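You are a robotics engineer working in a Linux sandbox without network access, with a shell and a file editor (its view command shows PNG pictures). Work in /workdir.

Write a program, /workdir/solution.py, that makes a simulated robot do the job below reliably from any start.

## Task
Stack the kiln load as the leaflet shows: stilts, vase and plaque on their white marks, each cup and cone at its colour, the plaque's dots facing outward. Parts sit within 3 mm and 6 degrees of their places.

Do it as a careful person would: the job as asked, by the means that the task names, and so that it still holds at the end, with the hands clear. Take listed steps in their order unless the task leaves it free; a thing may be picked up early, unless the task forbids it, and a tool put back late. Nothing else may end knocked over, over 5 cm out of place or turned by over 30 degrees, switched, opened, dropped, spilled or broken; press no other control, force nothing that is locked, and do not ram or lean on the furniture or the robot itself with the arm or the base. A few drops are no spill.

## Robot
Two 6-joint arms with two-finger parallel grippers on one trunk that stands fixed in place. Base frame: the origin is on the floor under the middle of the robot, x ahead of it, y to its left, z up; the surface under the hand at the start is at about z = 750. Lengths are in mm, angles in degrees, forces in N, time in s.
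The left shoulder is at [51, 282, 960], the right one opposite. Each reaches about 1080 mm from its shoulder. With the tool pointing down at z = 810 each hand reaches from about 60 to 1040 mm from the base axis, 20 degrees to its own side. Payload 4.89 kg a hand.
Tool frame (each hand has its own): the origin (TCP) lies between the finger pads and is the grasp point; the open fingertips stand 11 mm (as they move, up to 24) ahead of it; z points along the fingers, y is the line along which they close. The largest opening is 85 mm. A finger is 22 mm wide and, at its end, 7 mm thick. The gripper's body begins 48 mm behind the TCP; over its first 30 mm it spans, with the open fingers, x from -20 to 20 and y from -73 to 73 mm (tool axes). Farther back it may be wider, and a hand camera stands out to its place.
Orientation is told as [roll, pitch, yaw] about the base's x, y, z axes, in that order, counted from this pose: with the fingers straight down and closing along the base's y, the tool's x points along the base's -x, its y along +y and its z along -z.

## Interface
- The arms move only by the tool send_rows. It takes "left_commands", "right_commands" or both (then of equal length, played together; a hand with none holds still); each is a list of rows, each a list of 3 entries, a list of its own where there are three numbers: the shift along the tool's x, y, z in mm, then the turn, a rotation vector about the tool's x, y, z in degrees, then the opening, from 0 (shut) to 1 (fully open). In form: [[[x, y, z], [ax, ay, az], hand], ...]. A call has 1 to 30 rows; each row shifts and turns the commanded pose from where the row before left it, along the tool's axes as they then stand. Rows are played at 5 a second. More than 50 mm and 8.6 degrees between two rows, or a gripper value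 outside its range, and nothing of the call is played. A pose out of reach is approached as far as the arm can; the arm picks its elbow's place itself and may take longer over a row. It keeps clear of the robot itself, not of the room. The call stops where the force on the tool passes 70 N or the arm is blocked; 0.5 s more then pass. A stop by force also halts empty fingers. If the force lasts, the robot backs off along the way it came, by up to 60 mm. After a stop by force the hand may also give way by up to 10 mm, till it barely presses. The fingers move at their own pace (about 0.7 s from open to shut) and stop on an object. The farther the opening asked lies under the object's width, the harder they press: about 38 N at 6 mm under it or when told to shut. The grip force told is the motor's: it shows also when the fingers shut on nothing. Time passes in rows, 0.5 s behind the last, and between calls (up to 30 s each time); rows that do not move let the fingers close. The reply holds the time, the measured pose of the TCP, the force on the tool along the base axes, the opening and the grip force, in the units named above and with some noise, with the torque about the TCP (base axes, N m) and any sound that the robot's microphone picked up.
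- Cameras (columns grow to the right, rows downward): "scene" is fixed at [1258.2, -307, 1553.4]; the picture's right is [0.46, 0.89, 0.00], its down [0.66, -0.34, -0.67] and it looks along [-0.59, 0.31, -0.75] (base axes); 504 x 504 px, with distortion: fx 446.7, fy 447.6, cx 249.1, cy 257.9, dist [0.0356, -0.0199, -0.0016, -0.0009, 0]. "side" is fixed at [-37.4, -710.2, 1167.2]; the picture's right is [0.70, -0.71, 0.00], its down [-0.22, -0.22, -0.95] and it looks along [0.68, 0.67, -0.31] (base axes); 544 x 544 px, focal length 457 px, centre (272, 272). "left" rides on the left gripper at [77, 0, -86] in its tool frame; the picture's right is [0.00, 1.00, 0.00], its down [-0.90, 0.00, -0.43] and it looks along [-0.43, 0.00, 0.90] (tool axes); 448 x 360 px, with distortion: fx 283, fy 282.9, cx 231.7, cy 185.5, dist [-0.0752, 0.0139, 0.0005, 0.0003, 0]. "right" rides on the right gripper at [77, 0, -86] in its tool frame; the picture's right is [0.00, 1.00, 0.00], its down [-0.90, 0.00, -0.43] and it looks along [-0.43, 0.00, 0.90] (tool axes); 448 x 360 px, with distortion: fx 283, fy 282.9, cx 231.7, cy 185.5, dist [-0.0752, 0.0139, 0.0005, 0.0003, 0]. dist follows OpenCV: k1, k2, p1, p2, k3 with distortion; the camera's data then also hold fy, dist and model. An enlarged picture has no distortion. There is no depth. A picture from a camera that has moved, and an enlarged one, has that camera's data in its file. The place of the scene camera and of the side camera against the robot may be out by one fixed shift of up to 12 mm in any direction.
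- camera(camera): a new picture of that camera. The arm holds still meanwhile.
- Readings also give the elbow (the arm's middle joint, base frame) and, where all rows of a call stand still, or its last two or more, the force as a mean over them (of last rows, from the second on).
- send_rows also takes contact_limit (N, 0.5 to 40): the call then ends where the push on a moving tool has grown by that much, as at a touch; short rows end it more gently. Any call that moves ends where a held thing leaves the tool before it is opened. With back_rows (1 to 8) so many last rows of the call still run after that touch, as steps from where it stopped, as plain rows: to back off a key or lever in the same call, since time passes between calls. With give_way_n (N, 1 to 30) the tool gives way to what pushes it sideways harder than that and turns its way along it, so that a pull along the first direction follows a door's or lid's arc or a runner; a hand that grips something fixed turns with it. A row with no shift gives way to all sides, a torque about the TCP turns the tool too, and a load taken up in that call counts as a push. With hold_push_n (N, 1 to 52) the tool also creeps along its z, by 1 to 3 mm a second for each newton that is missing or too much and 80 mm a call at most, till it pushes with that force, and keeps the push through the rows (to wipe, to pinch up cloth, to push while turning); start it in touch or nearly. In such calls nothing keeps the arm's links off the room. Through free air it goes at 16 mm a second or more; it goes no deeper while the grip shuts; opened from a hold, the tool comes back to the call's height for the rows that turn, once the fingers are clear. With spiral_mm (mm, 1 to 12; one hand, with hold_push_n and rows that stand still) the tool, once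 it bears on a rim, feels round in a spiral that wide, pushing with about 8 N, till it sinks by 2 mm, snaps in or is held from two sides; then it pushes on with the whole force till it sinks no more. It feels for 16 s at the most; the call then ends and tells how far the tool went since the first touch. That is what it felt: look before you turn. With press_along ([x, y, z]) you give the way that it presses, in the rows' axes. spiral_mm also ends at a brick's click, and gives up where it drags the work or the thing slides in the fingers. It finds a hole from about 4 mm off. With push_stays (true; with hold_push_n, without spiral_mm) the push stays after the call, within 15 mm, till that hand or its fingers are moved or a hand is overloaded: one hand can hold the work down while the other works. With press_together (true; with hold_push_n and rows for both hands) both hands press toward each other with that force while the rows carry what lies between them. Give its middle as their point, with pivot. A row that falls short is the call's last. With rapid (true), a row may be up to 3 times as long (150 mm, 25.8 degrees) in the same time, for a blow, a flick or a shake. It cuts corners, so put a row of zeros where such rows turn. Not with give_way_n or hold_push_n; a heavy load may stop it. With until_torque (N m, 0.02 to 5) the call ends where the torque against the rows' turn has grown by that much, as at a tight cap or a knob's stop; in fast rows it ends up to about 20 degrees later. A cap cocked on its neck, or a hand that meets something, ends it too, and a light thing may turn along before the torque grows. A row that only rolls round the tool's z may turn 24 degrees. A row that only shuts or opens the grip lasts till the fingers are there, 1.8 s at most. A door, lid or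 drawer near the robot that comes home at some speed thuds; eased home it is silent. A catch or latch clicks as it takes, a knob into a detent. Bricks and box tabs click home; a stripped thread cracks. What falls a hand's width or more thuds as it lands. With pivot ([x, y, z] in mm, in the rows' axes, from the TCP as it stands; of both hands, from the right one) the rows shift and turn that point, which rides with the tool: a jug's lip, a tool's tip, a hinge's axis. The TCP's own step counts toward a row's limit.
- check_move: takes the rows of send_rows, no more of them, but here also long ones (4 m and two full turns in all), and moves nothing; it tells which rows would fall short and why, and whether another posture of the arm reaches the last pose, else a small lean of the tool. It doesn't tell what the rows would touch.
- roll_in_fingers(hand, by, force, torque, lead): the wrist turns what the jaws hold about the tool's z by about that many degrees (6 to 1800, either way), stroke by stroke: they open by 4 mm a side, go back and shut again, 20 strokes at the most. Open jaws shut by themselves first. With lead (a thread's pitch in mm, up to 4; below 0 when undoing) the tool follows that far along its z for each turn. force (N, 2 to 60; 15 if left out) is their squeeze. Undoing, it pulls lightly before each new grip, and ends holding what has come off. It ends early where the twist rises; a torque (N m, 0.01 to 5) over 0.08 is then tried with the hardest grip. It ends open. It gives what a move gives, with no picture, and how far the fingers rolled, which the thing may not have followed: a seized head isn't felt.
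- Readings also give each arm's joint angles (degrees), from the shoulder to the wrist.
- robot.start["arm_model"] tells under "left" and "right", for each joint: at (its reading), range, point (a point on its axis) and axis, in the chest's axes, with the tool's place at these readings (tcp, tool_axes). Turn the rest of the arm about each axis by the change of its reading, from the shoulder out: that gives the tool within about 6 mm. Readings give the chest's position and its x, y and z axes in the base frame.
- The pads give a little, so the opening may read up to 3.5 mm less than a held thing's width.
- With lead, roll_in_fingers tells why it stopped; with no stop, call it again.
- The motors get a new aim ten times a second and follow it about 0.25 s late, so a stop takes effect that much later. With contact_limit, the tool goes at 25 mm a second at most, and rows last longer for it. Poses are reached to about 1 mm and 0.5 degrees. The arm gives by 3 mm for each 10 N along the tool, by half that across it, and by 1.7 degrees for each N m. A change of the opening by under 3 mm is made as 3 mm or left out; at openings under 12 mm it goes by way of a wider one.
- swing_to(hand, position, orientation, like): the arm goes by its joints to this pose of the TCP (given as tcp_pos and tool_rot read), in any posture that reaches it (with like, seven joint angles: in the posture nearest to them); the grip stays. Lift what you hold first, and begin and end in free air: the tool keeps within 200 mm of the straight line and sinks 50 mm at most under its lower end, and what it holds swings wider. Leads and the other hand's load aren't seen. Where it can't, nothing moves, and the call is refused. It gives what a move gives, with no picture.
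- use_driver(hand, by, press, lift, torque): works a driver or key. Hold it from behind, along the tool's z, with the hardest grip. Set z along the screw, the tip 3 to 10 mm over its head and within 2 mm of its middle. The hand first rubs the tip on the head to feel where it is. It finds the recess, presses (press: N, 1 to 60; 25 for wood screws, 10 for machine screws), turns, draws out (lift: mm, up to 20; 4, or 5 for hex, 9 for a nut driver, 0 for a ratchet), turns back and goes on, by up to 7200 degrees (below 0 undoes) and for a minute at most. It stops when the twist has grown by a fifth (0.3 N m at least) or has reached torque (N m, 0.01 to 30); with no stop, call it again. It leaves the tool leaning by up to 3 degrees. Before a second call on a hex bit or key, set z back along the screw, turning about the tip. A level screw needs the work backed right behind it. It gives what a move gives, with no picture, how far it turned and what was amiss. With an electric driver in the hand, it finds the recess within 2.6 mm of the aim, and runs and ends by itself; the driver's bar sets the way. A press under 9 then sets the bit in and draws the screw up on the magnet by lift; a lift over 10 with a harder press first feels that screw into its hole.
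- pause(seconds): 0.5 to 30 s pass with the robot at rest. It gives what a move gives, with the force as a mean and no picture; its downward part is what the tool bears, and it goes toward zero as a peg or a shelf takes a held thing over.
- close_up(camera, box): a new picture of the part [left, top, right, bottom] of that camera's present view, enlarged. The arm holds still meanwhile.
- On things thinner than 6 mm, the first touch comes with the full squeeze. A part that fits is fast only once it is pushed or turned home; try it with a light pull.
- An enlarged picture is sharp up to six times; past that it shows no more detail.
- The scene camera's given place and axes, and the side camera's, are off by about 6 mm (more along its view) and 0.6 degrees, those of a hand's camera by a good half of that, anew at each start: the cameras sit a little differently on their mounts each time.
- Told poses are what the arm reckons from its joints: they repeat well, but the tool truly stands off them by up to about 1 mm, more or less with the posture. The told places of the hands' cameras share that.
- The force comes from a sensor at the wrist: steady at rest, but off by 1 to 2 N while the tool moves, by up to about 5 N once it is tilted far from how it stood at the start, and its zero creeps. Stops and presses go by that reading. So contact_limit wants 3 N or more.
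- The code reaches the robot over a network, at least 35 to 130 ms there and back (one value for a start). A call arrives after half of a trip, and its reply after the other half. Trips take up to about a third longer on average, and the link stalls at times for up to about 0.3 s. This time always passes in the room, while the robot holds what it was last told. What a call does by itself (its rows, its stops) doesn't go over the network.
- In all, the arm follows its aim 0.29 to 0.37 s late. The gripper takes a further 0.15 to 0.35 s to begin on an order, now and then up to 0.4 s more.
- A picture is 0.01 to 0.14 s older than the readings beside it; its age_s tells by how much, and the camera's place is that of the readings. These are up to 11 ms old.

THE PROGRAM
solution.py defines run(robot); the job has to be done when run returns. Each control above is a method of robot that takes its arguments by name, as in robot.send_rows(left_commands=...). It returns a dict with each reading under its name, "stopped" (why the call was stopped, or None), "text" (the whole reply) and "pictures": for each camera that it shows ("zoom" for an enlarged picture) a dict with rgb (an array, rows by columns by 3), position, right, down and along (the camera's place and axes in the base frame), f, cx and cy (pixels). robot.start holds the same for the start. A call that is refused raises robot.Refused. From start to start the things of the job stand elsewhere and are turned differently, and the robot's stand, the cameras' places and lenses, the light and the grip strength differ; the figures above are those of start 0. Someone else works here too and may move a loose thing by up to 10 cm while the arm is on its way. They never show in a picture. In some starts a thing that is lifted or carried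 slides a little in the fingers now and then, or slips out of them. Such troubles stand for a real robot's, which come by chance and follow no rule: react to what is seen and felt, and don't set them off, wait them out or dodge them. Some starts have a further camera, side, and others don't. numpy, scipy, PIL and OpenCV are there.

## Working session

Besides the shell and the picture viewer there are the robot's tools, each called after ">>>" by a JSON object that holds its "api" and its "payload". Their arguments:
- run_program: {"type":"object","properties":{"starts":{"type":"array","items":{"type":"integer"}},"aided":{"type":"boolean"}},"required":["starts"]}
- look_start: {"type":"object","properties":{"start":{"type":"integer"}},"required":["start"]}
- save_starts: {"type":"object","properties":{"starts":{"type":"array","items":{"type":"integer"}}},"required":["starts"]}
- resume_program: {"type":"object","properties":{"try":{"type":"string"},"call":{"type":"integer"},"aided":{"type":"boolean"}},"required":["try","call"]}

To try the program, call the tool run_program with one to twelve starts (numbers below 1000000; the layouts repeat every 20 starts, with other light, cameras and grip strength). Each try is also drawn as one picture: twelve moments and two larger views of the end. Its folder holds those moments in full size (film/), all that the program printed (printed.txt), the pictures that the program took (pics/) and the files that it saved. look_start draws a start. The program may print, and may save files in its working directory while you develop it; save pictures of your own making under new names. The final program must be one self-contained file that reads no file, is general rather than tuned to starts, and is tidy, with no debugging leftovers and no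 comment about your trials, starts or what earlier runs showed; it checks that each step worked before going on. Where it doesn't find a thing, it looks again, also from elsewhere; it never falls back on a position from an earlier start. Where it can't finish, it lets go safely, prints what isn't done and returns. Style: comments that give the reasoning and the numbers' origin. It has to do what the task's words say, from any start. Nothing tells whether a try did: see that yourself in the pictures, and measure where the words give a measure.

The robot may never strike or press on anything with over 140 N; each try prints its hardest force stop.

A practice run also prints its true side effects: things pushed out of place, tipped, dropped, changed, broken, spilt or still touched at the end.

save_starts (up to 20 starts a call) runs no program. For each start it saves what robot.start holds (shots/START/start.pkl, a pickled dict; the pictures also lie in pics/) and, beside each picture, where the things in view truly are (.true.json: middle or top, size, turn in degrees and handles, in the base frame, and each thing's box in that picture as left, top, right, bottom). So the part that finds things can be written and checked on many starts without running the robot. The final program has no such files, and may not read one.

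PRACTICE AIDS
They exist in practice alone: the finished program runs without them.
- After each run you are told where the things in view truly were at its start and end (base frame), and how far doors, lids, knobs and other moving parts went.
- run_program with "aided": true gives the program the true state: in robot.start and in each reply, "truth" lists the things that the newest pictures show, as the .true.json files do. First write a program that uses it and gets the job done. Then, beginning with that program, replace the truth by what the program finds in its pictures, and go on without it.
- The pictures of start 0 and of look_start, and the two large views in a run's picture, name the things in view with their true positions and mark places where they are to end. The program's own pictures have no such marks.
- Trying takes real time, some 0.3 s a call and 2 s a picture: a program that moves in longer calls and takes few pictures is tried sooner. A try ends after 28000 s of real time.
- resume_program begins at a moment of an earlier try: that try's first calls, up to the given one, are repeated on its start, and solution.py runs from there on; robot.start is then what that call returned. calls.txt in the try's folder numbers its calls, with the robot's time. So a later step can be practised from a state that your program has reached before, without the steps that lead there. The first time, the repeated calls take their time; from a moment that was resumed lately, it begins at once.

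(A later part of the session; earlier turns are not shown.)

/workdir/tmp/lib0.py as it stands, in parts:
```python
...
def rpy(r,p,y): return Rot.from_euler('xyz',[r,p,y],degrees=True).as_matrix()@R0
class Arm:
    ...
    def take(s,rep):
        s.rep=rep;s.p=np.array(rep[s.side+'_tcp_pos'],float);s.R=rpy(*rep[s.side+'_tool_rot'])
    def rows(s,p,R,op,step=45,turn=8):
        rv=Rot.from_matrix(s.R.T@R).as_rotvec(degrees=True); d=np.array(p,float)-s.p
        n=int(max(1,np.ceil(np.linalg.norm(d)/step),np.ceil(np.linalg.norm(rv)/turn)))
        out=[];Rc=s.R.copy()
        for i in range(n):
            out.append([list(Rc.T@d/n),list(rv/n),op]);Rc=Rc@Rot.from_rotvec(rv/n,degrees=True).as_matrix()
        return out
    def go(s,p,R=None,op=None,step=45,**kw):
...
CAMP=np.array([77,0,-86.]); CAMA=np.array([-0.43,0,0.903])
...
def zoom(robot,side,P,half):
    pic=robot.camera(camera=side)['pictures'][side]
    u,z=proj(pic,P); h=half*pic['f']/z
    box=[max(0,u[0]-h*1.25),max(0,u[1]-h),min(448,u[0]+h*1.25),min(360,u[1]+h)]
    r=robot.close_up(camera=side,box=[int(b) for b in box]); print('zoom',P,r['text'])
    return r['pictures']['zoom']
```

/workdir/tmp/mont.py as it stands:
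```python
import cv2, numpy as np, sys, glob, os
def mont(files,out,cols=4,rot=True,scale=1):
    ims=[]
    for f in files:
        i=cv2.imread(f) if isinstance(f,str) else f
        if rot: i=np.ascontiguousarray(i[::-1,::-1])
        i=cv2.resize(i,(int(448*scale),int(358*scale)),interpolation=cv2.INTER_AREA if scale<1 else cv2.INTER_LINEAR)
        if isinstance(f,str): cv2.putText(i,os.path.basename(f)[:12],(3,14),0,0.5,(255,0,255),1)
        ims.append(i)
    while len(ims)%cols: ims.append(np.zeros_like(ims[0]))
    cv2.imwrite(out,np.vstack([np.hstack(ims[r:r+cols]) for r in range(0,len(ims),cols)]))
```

View /workdir/tmp/a.png

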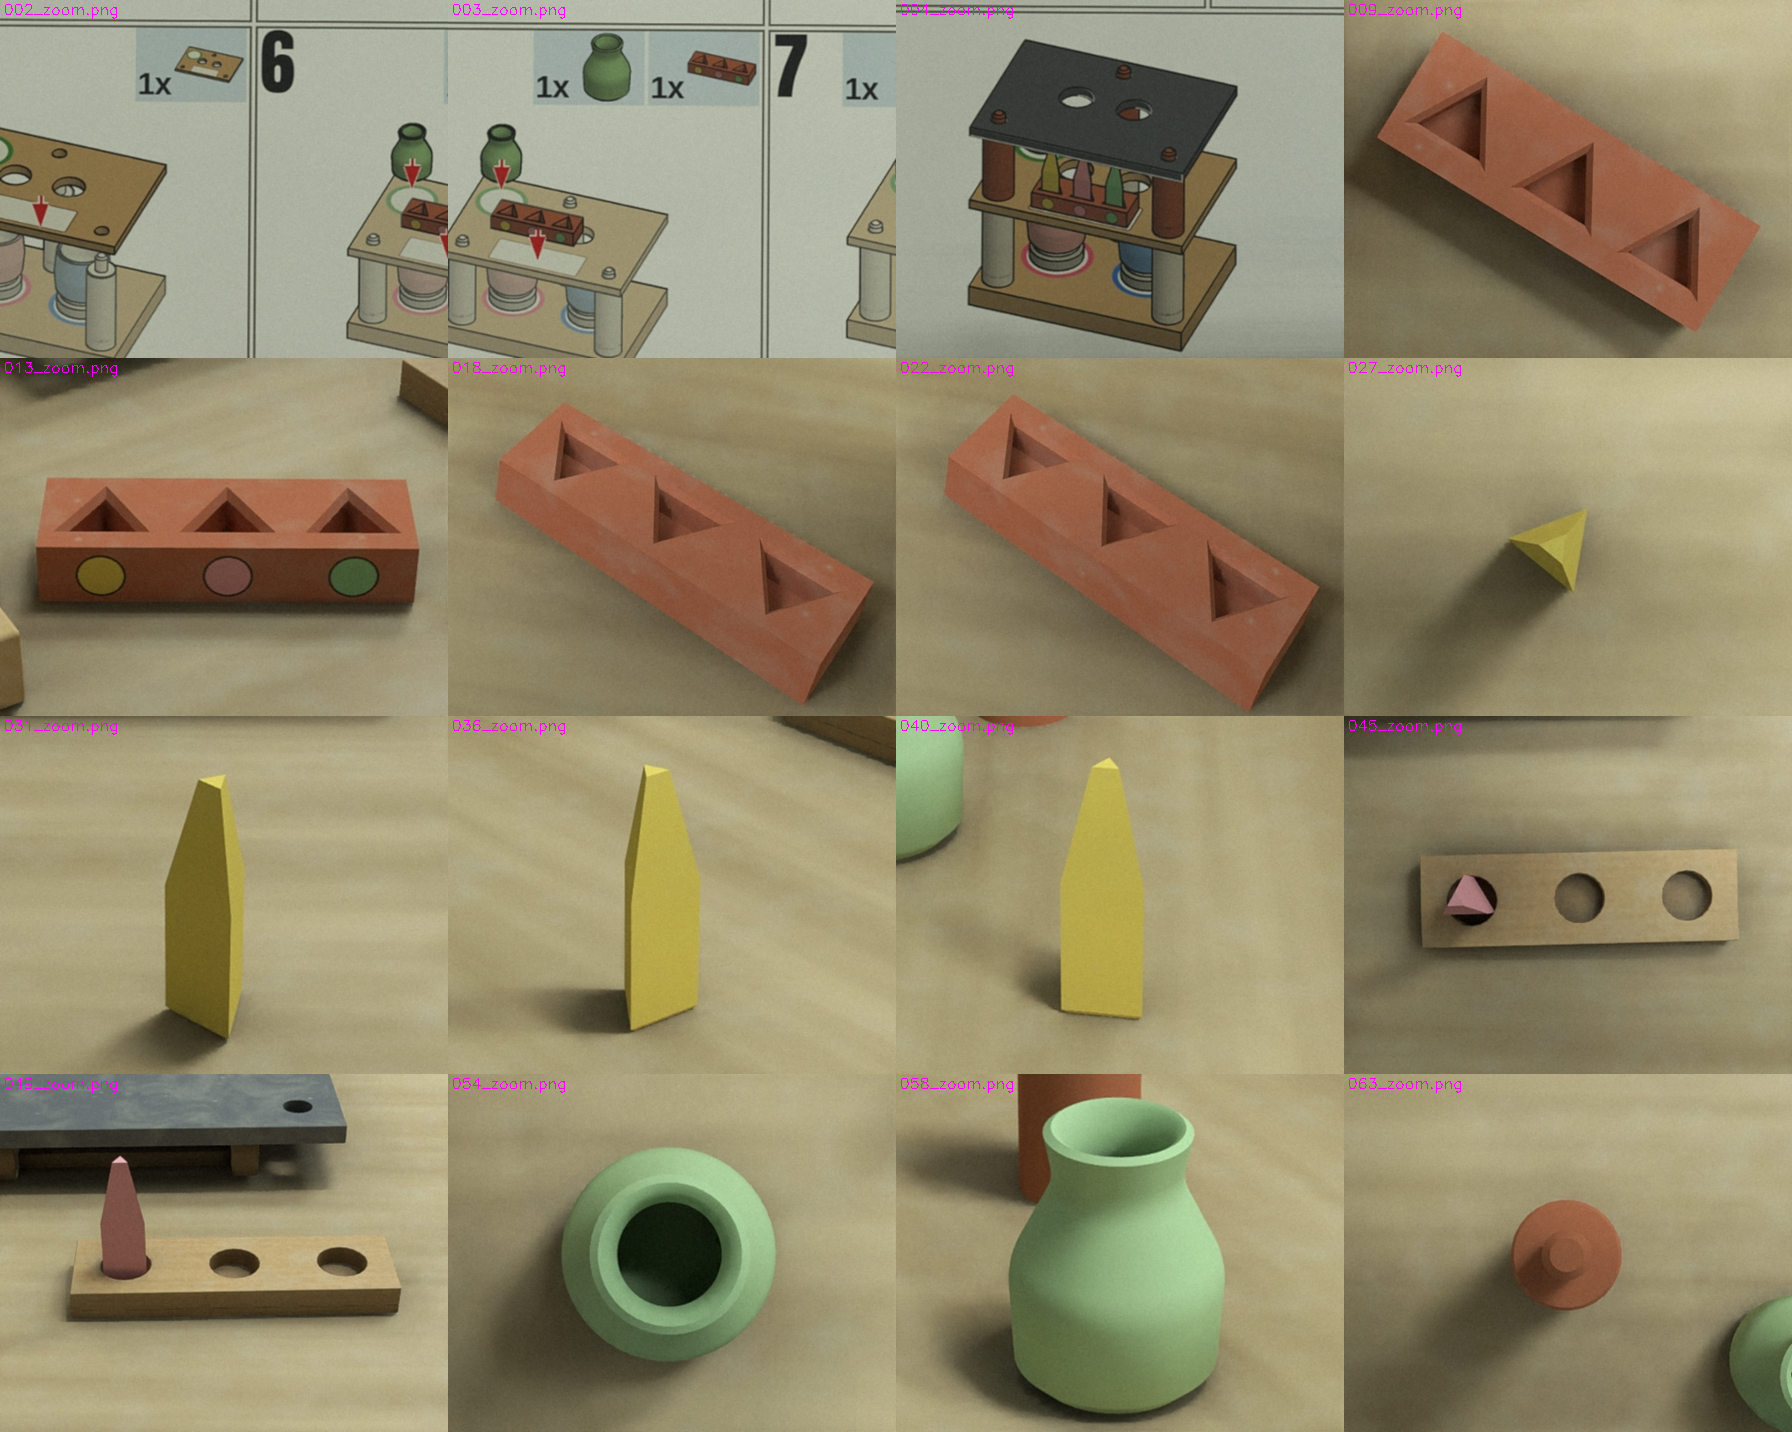

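View /workdir/tmp/b.png

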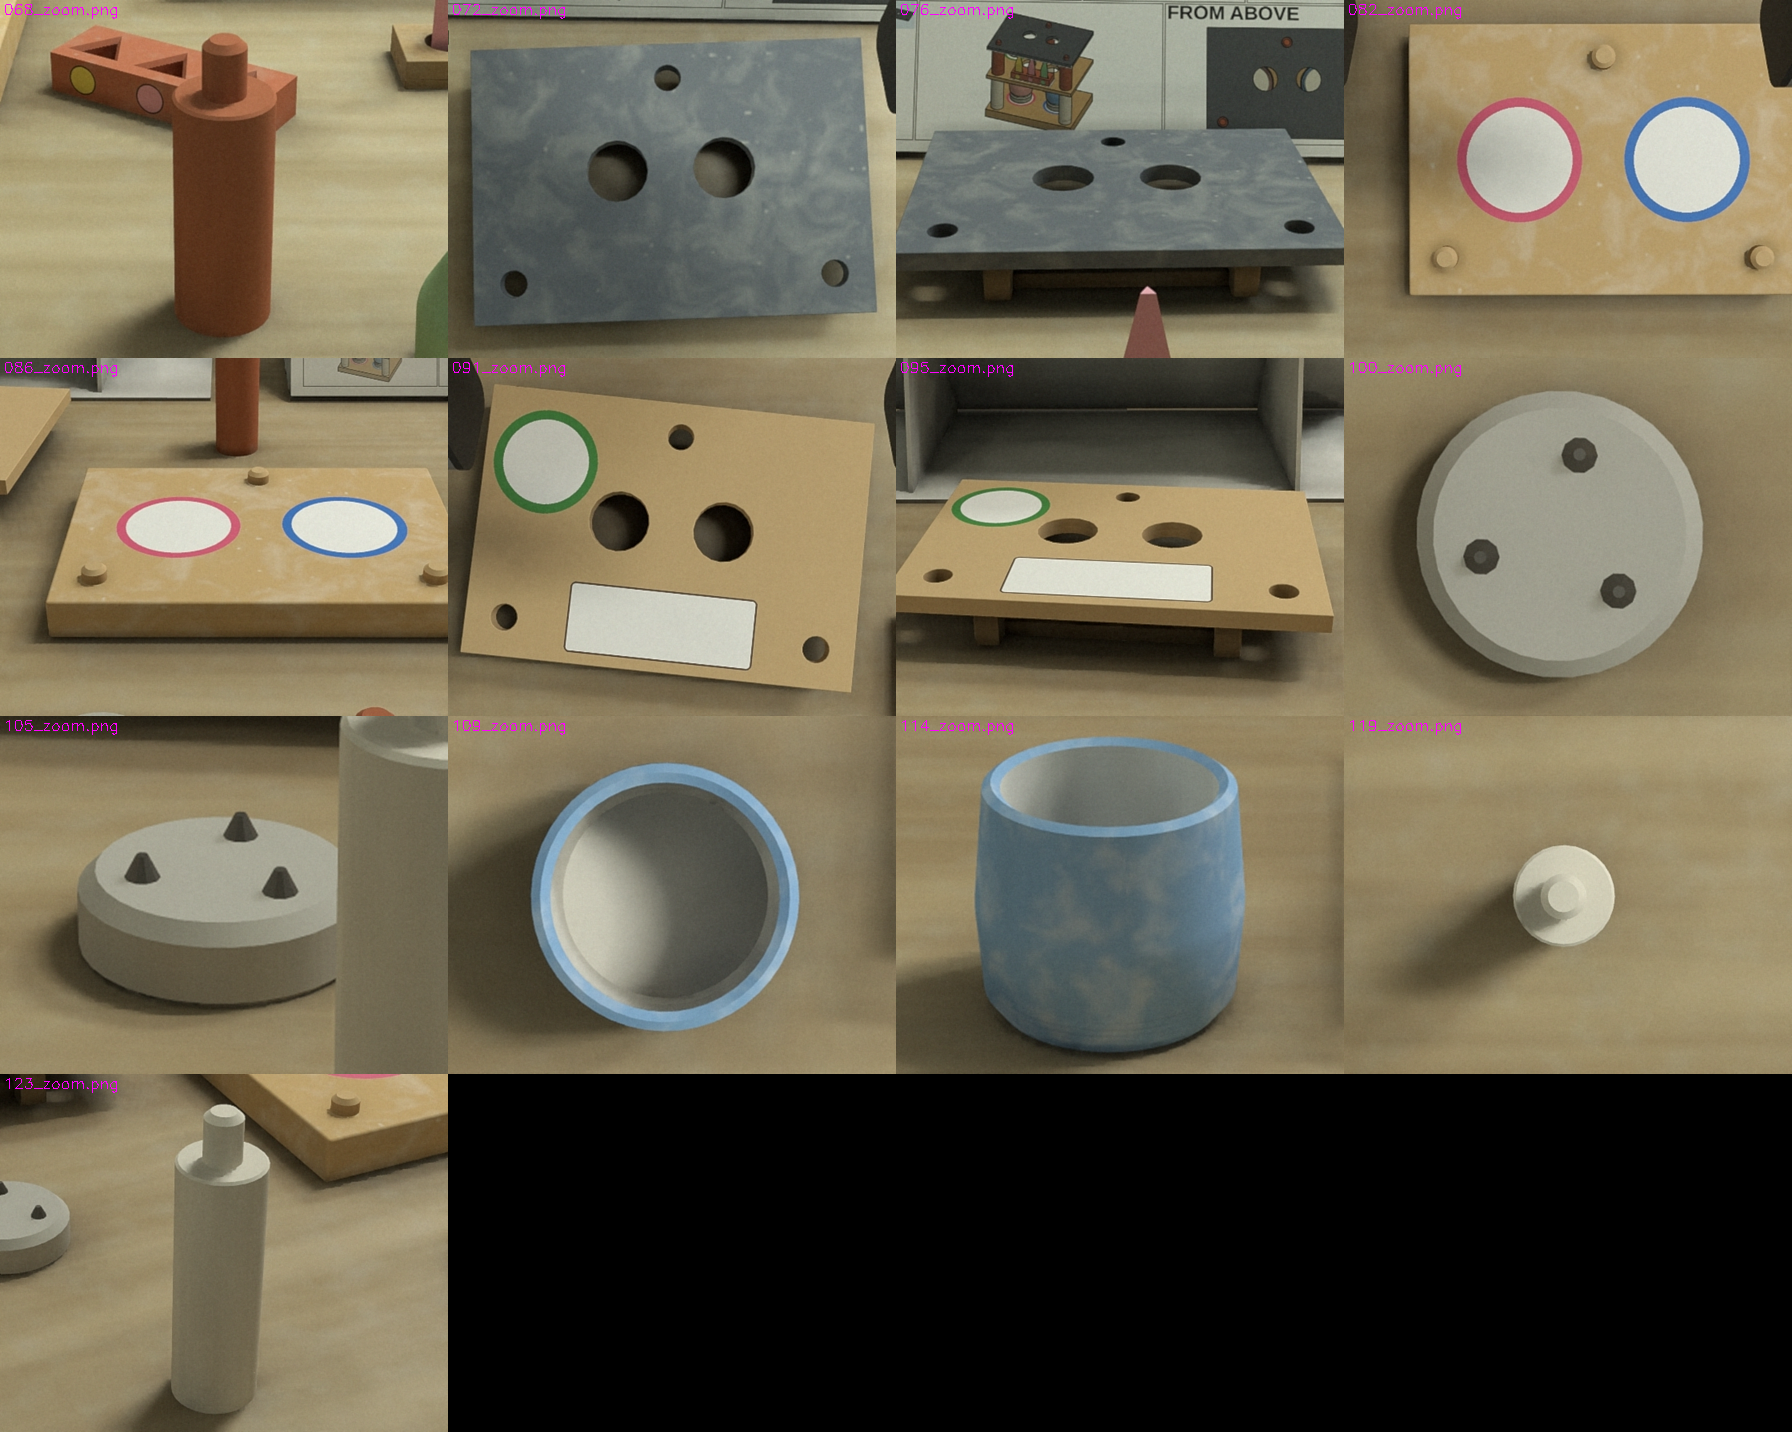

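```bash
cd /workdir; cat tmp/lib0.py > solution.py; cat >> solution.py <<'EOF'
def run(robot):
    a=Arm(robot,'right'); b=Arm(robot,'left')
    def raw(rows,tag,**kw):
        rep=robot.send_rows(right_commands=rows,**kw); a.take(rep)
        print(tag,rep['right_tcp_pos'],rep['right_tool_rot'],rep['right_ft_force'],rep['right_opening'],rep['clock'])
    Z=[[0,0,0],[0,0,0],1]
    a.go([650,-50,950],rpy(0,0,0))
    for i in range(3):
        r=robot.pause(seconds=0.5); print('pause',r['right_tcp_pos'],r['right_tool_rot'])
    for i in range(3): raw([Z],'zero')
    for d in (0.3,0.3,0.3,0.3,0.3,-0.3,-0.3,-0.3,-0.3,-0.3,1,1,-1,-1): raw([[[d,0,0],[0,0,0],1],Z],f'dx {d}')
    for d in (0.3,0.3,0.3,0.3,0.3,-0.3,-0.3,-0.3,-0.3,-0.3,1,1,-1,-1): raw([[[0,d,0],[0,0,0],1],Z],f'dy {d}')
    for d in (0.3,0.3,0.3,-0.3,-0.3,-0.3): raw([[[0,0,0],[0,d,0],1],Z],f'ry {d}')
    for i in range(8): raw([[[0,0,5],[0,0,0],1]],'down 5')
    for i in range(4): raw([[[0,0,-10],[0,0,0],1]],'up 10')
    for i in range(2):
        raw([[[0,0,10],[0,0,0],1]]*4,'down 40 guarded',contact_limit=5)
        raw([[[0,0,-10],[0,0,0],1]]*4,'up 40')
    # gripper as seen by the left camera
    a.go([650,-150,1000],rpy(0,0,0))
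    R=rpy(0,-64.5,-90); al=R@CAMA; c=np.array([630,-150,1080])-al*400
    b.go([600,300,1100],rpy(0,-30,-45)); b.go(c-R@CAMP,R)
    for yaw,op in ((0,1),(90,1),(90,0.72),(90,0.5),(90,0.25),(90,0),(-90,0.5)):
        a.go([650,-150,1000],rpy(0,0,yaw),op); raw([[[0,0,0],[0,0,0],op]]*3,'hold')
        robot.close_up(camera='left',box=[125,100,340,272])
        robot.camera(camera='right')
EOF
```

```text
(no output)
```

>>> {"api": "run_program", "payload": {"starts": [0]}}

```text
start 0: the program ran to its end; ended at 94 s after 88 calls; force stops 0; side effects: none; picture: runs/005_start0/film.png
truly, at the start (base frame, mm): tall kiln prop middle [533.0, 204.0, 801.0], turned -91.0 degrees; tall kiln prop middle [499.0, -78.0, 801.0], turned -7.0 degrees; tall kiln prop middle [574.0, 331.0, 801.0], turned 33.0 degrees; short kiln prop middle [841.0, 11.0, 793.0], turned 65.0 degrees; short kiln prop middle [518.0, -183.0, 793.0], turned -19.0 degrees; short kiln prop middle [480.0, -22.0, 793.0], turned 107.0 degrees; kiln stilt middle [543.0, 67.0, 759.0], turned 21.0 degrees; unfired pink cup middle [592.0, 403.0, 773.0], turned 108.0 degrees; kiln stilt middle [645.0, 233.0, 759.0], turned 106.0 degrees; unfired blue cup middle [759.0, 401.0, 773.0], turned -38.0 degrees; kiln shelf middle [810.0, 231.0, 776.0], turned -96.0 degrees; kiln cover middle [828.0, -263.0, 776.0], turned -87.0 degrees; unfired green vase middle [486.0, -255.0, 776.0], turned -177.0 degrees; cone plaque middle [652.0, -164.0, 758.0], turned -121.0 degrees; yellow witness cone middle [542.0, -332.0, 777.0], turned -129.0 degrees; pink witness cone middle [685.0, -273.0, 781.0], turned -88.0 degrees
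truly, at the end (base frame, mm): tall kiln prop middle [533.0, 204.0, 801.0], turned -91.0 degrees; tall kiln prop middle [499.0, -78.0, 801.0], turned -7.0 degrees; tall kiln prop middle [574.0, 331.0, 801.0], turned 33.0 degrees; short kiln prop middle [841.0, 11.0, 793.0], turned 65.0 degrees; short kiln prop middle [518.0, -183.0, 793.0], turned -19.0 degrees; short kiln prop middle [480.0, -22.0, 793.0], turned 107.0 degrees; kiln stilt middle [543.0, 67.0, 759.0], turned 21.0 degrees; unfired pink cup middle [592.0, 403.0, 773.0], turned 108.0 degrees; kiln stilt middle [645.0, 233.0, 759.0], turned 106.0 degrees; unfired blue cup middle [759.0, 401.0, 773.0], turned -38.0 degrees; kiln shelf middle [810.0, 231.0, 776.0], turned -96.0 degrees; kiln cover middle [828.0, -263.0, 776.0], turned -87.0 degrees; unfired green vase middle [486.0, -255.0, 776.0], turned -177.0 degrees; cone plaque middle [652.0, -164.0, 758.0], turned -121.0 degrees; yellow witness cone middle [542.0, -332.0, 777.0], turned -129.0 degrees; pink witness cone middle [685.0, -273.0, 781.0], turned -88.0 degrees
 0.4] 85.3 49.6
down 5 [649.7, -49.9, 925.0] [0.0, 0.1, 0.0] [-0.2, -0.7, 0.1] 85.3 50.5
down 5 [649.9, -50.0, 919.6] [0.0, 0.1, 0.0] [-0.4, -1.1, 0.8] 85.3 51.4
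down 5 [650.0, -49.9, 914.9] [0.0, 0.1, 0.0] [-0.2, -1.5, 0.7] 85.3 52.3
down 5 [649.7, -50.0, 910.2] [0.0, 0.1, 0.0] [-0.2, -1.0, 0.6] 85.3 53.2
up 10 [649.6, -50.3, 920.0] [0.0, 0.0, 0.0] [0.2, -1.3, -0.3] 85.3 54.1
up 10 [649.9, -50.0, 930.2] [0.0, 0.0, 0.0] [-0.3, -0.6, -0.3] 85.3 55.0
up 10 [649.6, -50.2, 939.9] [0.0, 0.1, 0.0] [-0.2, -0.7, -0.1] 85.3 55.9
up 10 [649.7, -50.2, 949.9] [0.0, 0.0, 0.0] [-0.6, -1.0, -0.2] 85.3 56.8
down 40 guarded [649.4, -49.8, 909.9] [0.0, 0.1, 0.0] [0.2, -0.7, 0.2] 85.3 59.1
up 40 [649.5, -50.2, 950.0] [0.0, 0.0, 0.0] [-0.8, -0.1, -0.8] 85.3 60.6
down 40 guarded [649.6, -50.3, 909.9] [0.0, 0.1, 0.0] [0.4, -0.2, 1.0] 85.3 62.9
up 40 [649.4, -50.5, 949.9] [0.0, 0.0, 0.0] [0.0, -0.7, 0.2] 85.3 64.4
right go [ 650 -150 1000] -> [ 650.2 -149.6 1000. ] [0.1, 0.0, 0.0] None [-0.2, -1.1, -0.1] 85.3 65.9 []
left go [ 600  300 1100] -> [ 599.9  300.2 1100.3] [0.2, -30.3, -45.3] None [0.7, -0.2, -0.9] 85.3 68.0 []
left go [ 630.   139.3 1112.7] -> [ 630.9  138.7 1112.2] [-0.7, -64.5, -89.0] None [3.1, 1.5, -1.2] 85.3 70.1 []
right go [ 650 -150 1000] -> [ 650.2 -149.8 1000. ] [0.0, 0.0, 0.0] None [0.3, -1.3, -0.6] 85.3 71.1 []
hold [650.2, -149.8, 1000.0] [0.0, 0.0, 0.0] [0.2, -0.9, -0.7] 85.3 72.4
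right go [ 650 -150 1000] -> [ 650.1 -149.7 1000.1] [0.2, 0.0, 90.2] None [-0.2, -0.5, -0.3] 85.3 75.6 []
hold [650.1, -149.7, 1000.1] [0.2, 0.0, 90.1] [-0.4, -0.3, -0.4] 85.3 76.9
right go [ 650 -150 1000] -> [ 650.  -149.9 1000. ] [-0.3, 0.2, 90.1] None [-0.1, -1.0, -0.4] 61.1 78.7 []
hold [650.0, -149.9, 1000.0] [-0.3, 0.2, 90.1] [-0.1, -0.7, -0.5] 61.1 80.0
right go [ 650 -150 1000] -> [ 650.1 -150.  1000. ] [0.2, 0.0, 89.6] None [-0.6, -1.4, -0.6] 42.4 81.7 []
hold [650.1, -149.9, 1000.0] [0.2, 0.0, 89.6] [-0.4, -1.0, -0.6] 42.4 83.0
right go [ 650 -150 1000] -> [ 650.1 -149.9 1000.1] [0.2, 0.0, 90.1] None [-0.5, -1.5, -0.2] 21.3 84.7 []
hold [650.1, -149.9, 1000.1] [0.2, 0.0, 90.1] [-0.5, -1.6, -0.1] 21.3 86.0
right go [ 650 -150 1000] -> [ 649.5 -150.8  999.9] [-0.5, -0.2, 90.1] None [-0.3, -1.6, 0.8] 0.0 87.7 []
hold [649.5, -150.8, 999.9] [-0.5, -0.2, 90.1] [-0.4, -1.7, 0.8] 0.0 89.0
right go [ 650 -150 1000] -> [ 649.1 -149.1 1000.2] [-0.3, 0.0, -171.9] None [-0.3, -1.0, -0.6] 43.2 92.4 []
hold [649.2, -149.2, 1000.2] [-0.3, 0.0, -172.0] [-0.2, -1.0, -0.7] 43.2 93.7
```

```bash
cd /workdir; cat runs/005_start0/printed.txt; python3 -c "
import sys; sys.path.insert(0,'tmp')
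from mont import *
f=sorted(glob.glob('runs/005_start0/pics/*zoom.png')); print(len(f))
g=sorted(glob.glob('runs/005_start0/pics/*right.png'))
mont(f+g[1:],'tmp/a.png')
"
```

```text
right go [650 -50 950] -> [649.4 -49.5 949.9] [-0.2, 0.2, 0.0] None [-0.6, -1.0, 0.0] 85.3 1.9 []
pause [649.5, -49.7, 950.1] [0.0, 0.0, 0.0]
pause [649.5, -49.7, 950.1] [0.0, 0.0, 0.0]
pause [649.5, -49.7, 950.1] [0.0, 0.0, 0.0]
zero [649.5, -49.7, 950.1] [0.0, 0.0, 0.0] [-0.1, -1.5, 0.4] 85.3 6.0
zero [649.5, -49.7, 950.1] [0.0, 0.0, 0.0] [-0.2, -1.7, 0.3] 85.3 6.9
zero [649.5, -49.7, 950.1] [0.0, 0.0, 0.0] [-0.4, -1.5, 0.4] 85.3 7.9
dx 0.3 [649.5, -49.7, 950.1] [0.0, 0.0, 0.0] [0.1, -1.7, 0.5] 85.3 9.0
dx 0.3 [649.5, -49.7, 950.1] [0.0, 0.0, 0.0] [0.0, -1.5, 0.6] 85.3 10.1
dx 0.3 [649.5, -49.7, 950.1] [0.0, 0.0, 0.0] [-0.1, -1.5, 0.4] 85.3 11.2
dx 0.3 [648.2, -50.2, 950.2] [0.0, 0.0, 0.0] [-0.3, -1.1, -0.1] 85.3 12.4
dx 0.3 [648.2, -50.2, 950.1] [0.0, 0.0, 0.0] [-0.2, -1.0, -0.1] 85.3 13.5
dx -0.3 [648.2, -50.2, 950.1] [0.0, 0.0, 0.0] [-0.4, -1.0, 0.3] 85.3 14.6
dx -0.3 [648.2, -50.2, 950.1] [0.0, 0.0, 0.0] [-0.3, -0.9, 0.0] 85.3 16.0
dx -0.3 [649.2, -50.5, 950.0] [0.0, 0.0, 0.0] [-0.3, -0.9, -0.3] 85.3 17.1
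dx -0.3 [649.5, -49.6, 950.1] [0.0, 0.0, 0.0] [-0.2, -1.2, 0.1] 85.3 18.2
dx -0.3 [649.5, -49.6, 950.1] [0.0, 0.0, 0.0] [-0.1, -1.4, 0.2] 85.3 19.3
dx 1 [648.2, -50.0, 950.1] [0.0, 0.0, 0.0] [-0.1, -1.1, 0.8] 85.3 20.4
dx 1 [648.2, -50.0, 950.1] [0.0, 0.0, 0.0] [-0.1, -1.2, 0.6] 85.3 21.5
dx -1 [648.2, -50.0, 950.1] [0.0, 0.0, 0.0] [0.0, -0.9, 0.9] 85.3 22.6
dx -1 [649.6, -49.8, 950.3] [0.0, 0.0, 0.0] [-0.7, -1.7, 0.5] 85.3 23.8
dy 0.3 [649.6, -49.8, 950.3] [0.0, 0.0, 0.0] [-0.7, -1.4, 0.8] 85.3 24.9
dy 0.3 [649.6, -49.7, 950.3] [0.0, 0.0, 0.0] [-0.7, -1.7, 0.7] 85.3 26.0
dy 0.3 [649.6, -49.8, 950.3] [0.0, 0.0, 0.0] [-0.8, -1.5, 0.7] 85.3 27.1
dy 0.3 [650.1, -48.8, 950.1] [0.0, 0.0, 0.0] [-0.4, -1.8, 0.6] 85.3 28.2
dy 0.3 [650.1, -48.8, 950.2] [0.0, 0.0, 0.0] [-0.3, -1.6, 0.3] 85.3 29.3
dy -0.3 [650.1, -48.8, 950.2] [0.0, 0.0, 0.0] [-0.2, -2.1, 0.6] 85.3 30.4
dy -0.3 [650.1, -48.8, 950.2] [0.0, 0.0, 0.0] [-0.2, -1.9, 0.5] 85.3 31.6
dy -0.3 [649.6, -49.9, 950.1] [0.0, 0.0, 0.0] [-0.1, -1.6, 0.0] 85.3 32.6
dy -0.3 [649.6, -49.9, 950.1] [0.0, 0.0, 0.0] [-0.1, -1.6, 0.0] 85.3 33.8
dy -0.3 [649.6, -49.9, 950.1] [0.0, 0.0, 0.0] [0.1, -1.4, 0.0] 85.3 34.9
dy 1 [650.2, -48.8, 950.1] [0.0, 0.0, 0.0] [0.3, -1.6, 0.2] 85.3 36.0
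dy 1 [649.9, -47.7, 949.9] [0.0, 0.0, 0.0] [-0.2, -1.8, 0.2] 85.3 37.0
dy -1 [649.1, -48.5, 950.0] [0.0, 0.0, 0.0] [0.3, -1.6, 0.4] 85.3 38.2
dy -1 [649.9, -49.8, 950.1] [0.0, 0.0, 0.0] [-0.2, -1.1, 0.4] 85.3 39.2
ry 0.3 [649.8, -49.8, 950.1] [0.0, 0.0, 0.0] [-0.2, -1.1, 0.4] 85.3 40.4
ry 0.3 [649.9, -49.9, 950.1] [0.2, 0.5, 0.0] [-0.3, -1.1, 0.3] 85.3 41.5
ry 0.3 [650.0, -49.8, 950.1] [-0.2, 0.7, 0.0] [0.0, -1.0, 0.5] 85.3 42.6
ry -0.3 [650.0, -49.8, 950.1] [-0.2, 0.7, 0.0] [0.0, -0.8, 0.1] 85.3 43.7
ry -0.3 [650.0, -49.9, 950.1] [0.2, 0.5, 0.0] [0.3, -0.7, 0.2] 85.3 44.8
ry -0.3 [649.9, -49.9, 950.2] [0.0, 0.0, 0.0] [0.5, -0.9, -0.3] 85.3 45.9
down 5 [649.9, -49.9, 944.8] [0.0, 0.0, 0.0] [-0.3, -0.9, 0.9] 85.3 46.9
down 5 [649.8, -50.0, 939.7] [0.0, 0.1, 0.0] [0.2, -1.3, -0.2] 85.3 47.8
down 5 [649.9, -49.9, 935.4] [0.0, 0.0, 0.0] [0.1, -1.2, 0.3] 85.3 48.7
down 5 [649.9, -49.9, 930.2] [0.0, 0.0, 0.0] [0.0, -1.2, 0.4] 85.3 49.6
down 5 [649.7, -49.9, 925.0] [0.0, 0.1, 0.0] [-0.2, -0.7, 0.1] 85.3 50.5
down 5 [649.9, -50.0, 919.6] [0.0, 0.1, 0.0] [-0.4, -1.1, 0.8] 85.3 51.4
down 5 [650.0, -49.9, 914.9] [0.0, 0.1, 0.0] [-0.2, -1.5, 0.7] 85.3 52.3
down 5 [649.7, -50.0, 910.2] [0.0, 0.1, 0.0] [-0.2, -1.0, 0.6] 85.3 53.2
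up 10 [649.6, -50.3, 920.0] [0.0, 0.0, 0.0] [0.2, -1.3, -0.3] 85.3 54.1
up 10 [649.9, -50.0, 930.2] [0.0, 0.0, 0.0] [-0.3, -0.6, -0.3] 85.3 55.0
up 10 [649.6, -50.2, 939.9] [0.0, 0.1, 0.0] [-0.2, -0.7, -0.1] 85.3 55.9
up 10 [649.7, -50.2, 949.9] [0.0, 0.0, 0.0] [-0.6, -1.0, -0.2] 85.3 56.8
down 40 guarded [649.4, -49.8, 909.9] [0.0, 0.1, 0.0] [0.2, -0.7, 0.2] 85.3 59.1
up 40 [649.5, -50.2, 950.0] [0.0, 0.0, 0.0] [-0.8, -0.1, -0.8] 85.3 60.6
down 40 guarded [649.6, -50.3, 909.9] [0.0, 0.1, 0.0] [0.4, -0.2, 1.0] 85.3 62.9
up 40 [649.4, -50.5, 949.9] [0.0, 0.0, 0.0] [0.0, -0.7, 0.2] 85.3 64.4
right go [ 650 -150 1000] -> [ 650.2 -149.6 1000. ] [0.1, 0.0, 0.0] None [-0.2, -1.1, -0.1] 85.3 65.9 []
left go [ 600  300 1100] -> [ 599.9  300.2 1100.3] [0.2, -30.3, -45.3] None [0.7, -0.2, -0.9] 85.3 68.0 []
left go [ 630.   139.3 1112.7] -> [ 630.9  138.7 1112.2] [-0.7, -64.5, -89.0] None [3.1, 1.5, -1.2] 85.3 70.1 []
right go [ 650 -150 1000] -> [ 650.2 -149.8 1000. ] [0.0, 0.0, 0.0] None [0.3, -1.3, -0.6] 85.3 71.1 []
hold [650.2, -149.8, 1000.0] [0.0, 0.0, 0.0] [0.2, -0.9, -0.7] 85.3 72.4
right go [ 650 -150 1000] -> [ 650.1 -149.7 1000.1] [0.2, 0.0, 90.2] None [-0.2, -0.5, -0.3] 85.3 75.6 []
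hold [650.1, -149.7, 1000.1] [0.2, 0.0, 90.1] [-0.4, -0.3, -0.4] 85.3 76.9
right go [ 650 -150 1000] -> [ 650.  -149.9 1000. ] [-0.3, 0.2, 90.1] None [-0.1, -1.0, -0.4] 61.1 78.7 []
hold [650.0, -149.9, 1000.0] [-0.3, 0.2, 90.1] [-0.1, -0.7, -0.5] 61.1 80.0
right go [ 650 -150 1000] -> [ 650.1 -150.  1000. ] [0.2, 0.0, 89.6] None [-0.6, -1.4, -0.6] 42.4 81.7 []
hold [650.1, -149.9, 1000.0] [0.2, 0.0, 89.6] [-0.4, -1.0, -0.6] 42.4 83.0
right go [ 650 -150 1000] -> [ 650.1 -149.9 1000.1] [0.2, 0.0, 90.1] None [-0.5, -1.5, -0.2] 21.3 84.7 []
hold [650.1, -149.9, 1000.1] [0.2, 0.0, 90.1] [-0.5, -1.6, -0.1] 21.3 86.0
right go [ 650 -150 1000] -> [ 649.5 -150.8  999.9] [-0.5, -0.2, 90.1] None [-0.3, -1.6, 0.8] 0.0 87.7 []
hold [649.5, -150.8, 999.9] [-0.5, -0.2, 90.1] [-0.4, -1.7, 0.8] 0.0 89.0
right go [ 650 -150 1000] -> [ 649.1 -149.1 1000.2] [-0.3, 0.0, -171.9] None [-0.3, -1.0, -0.6] 43.2 92.4 []
hold [649.2, -149.2, 1000.2] [-0.3, 0.0, -172.0] [-0.2, -1.0, -0.7] 43.2 93.7
7
```

View /workdir/tmp/a.png

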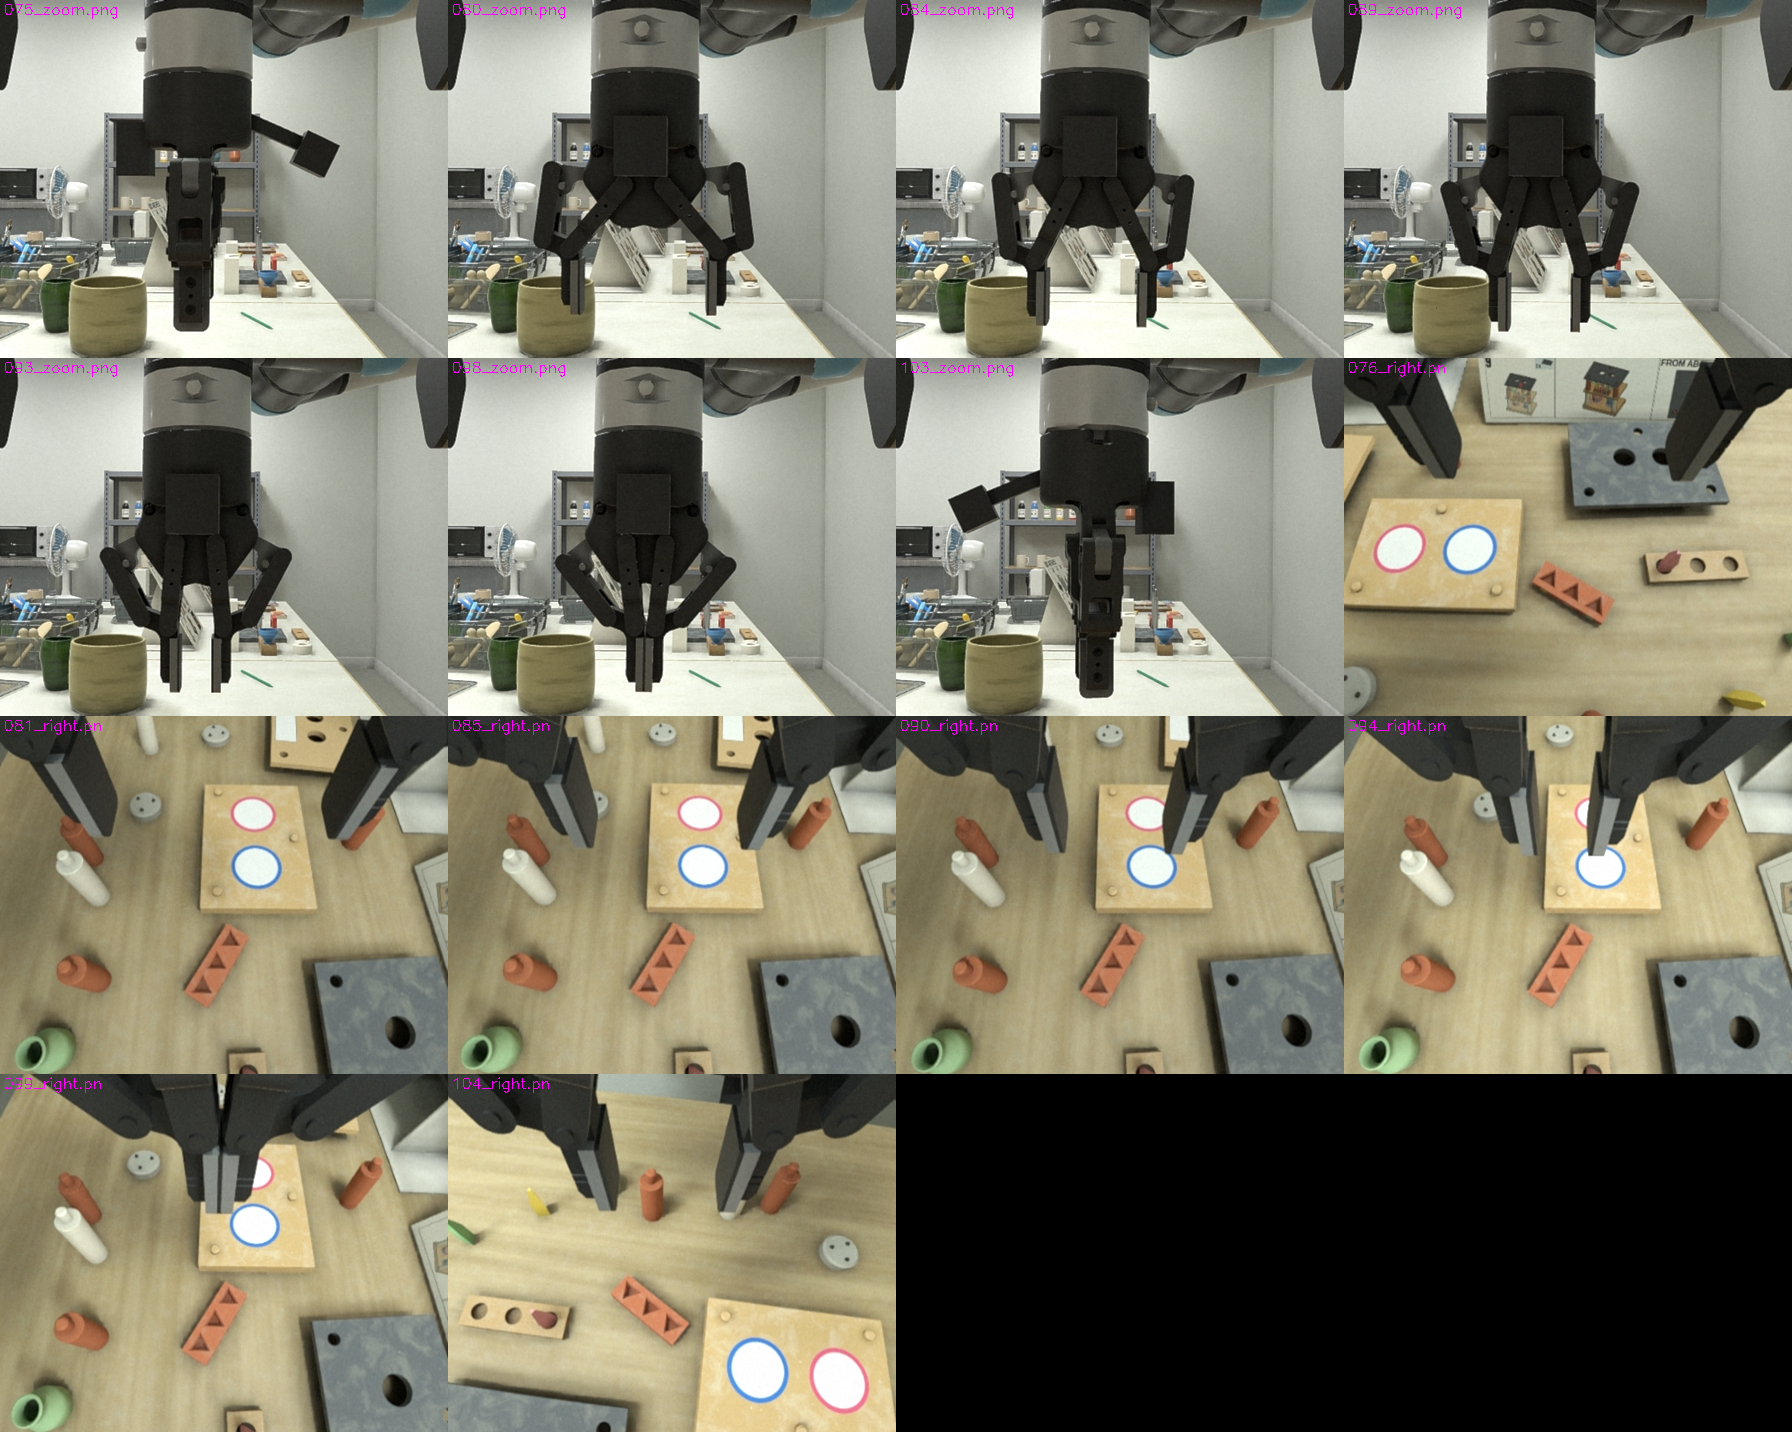

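```bash
cd /workdir; cat tmp/lib0.py > solution.py; cat >> solution.py <<'EOF'
def run(robot):
    a=Arm(robot,'right'); b=Arm(robot,'left')
    R=rpy(0,10,0)
    def both(pa,pb):
        ra=a.rows(pa,R,1,48); rb=b.rows(pb,R,1,48); n=max(len(ra),len(rb))
        Z=[[0,0,0],[0,0,0],1]
        rep=robot.send_rows(right_commands=ra+[Z]*(n-len(ra)+1),left_commands=rb+[Z]*(n-len(rb)+1)); a.take(rep); b.take(rep)
        print(a.p,b.p,rep['stopped'])
        robot.camera(camera='right'); robot.camera(camera='left')
    both([740,-380,1110],[740,130,1110])
    both([450,-380,1110],[450,130,1110])
    both([450,-120,1110],[450,400,1110])
    both([740,-120,1110],[740,400,1110])
EOF
```

```text
(no output)
```

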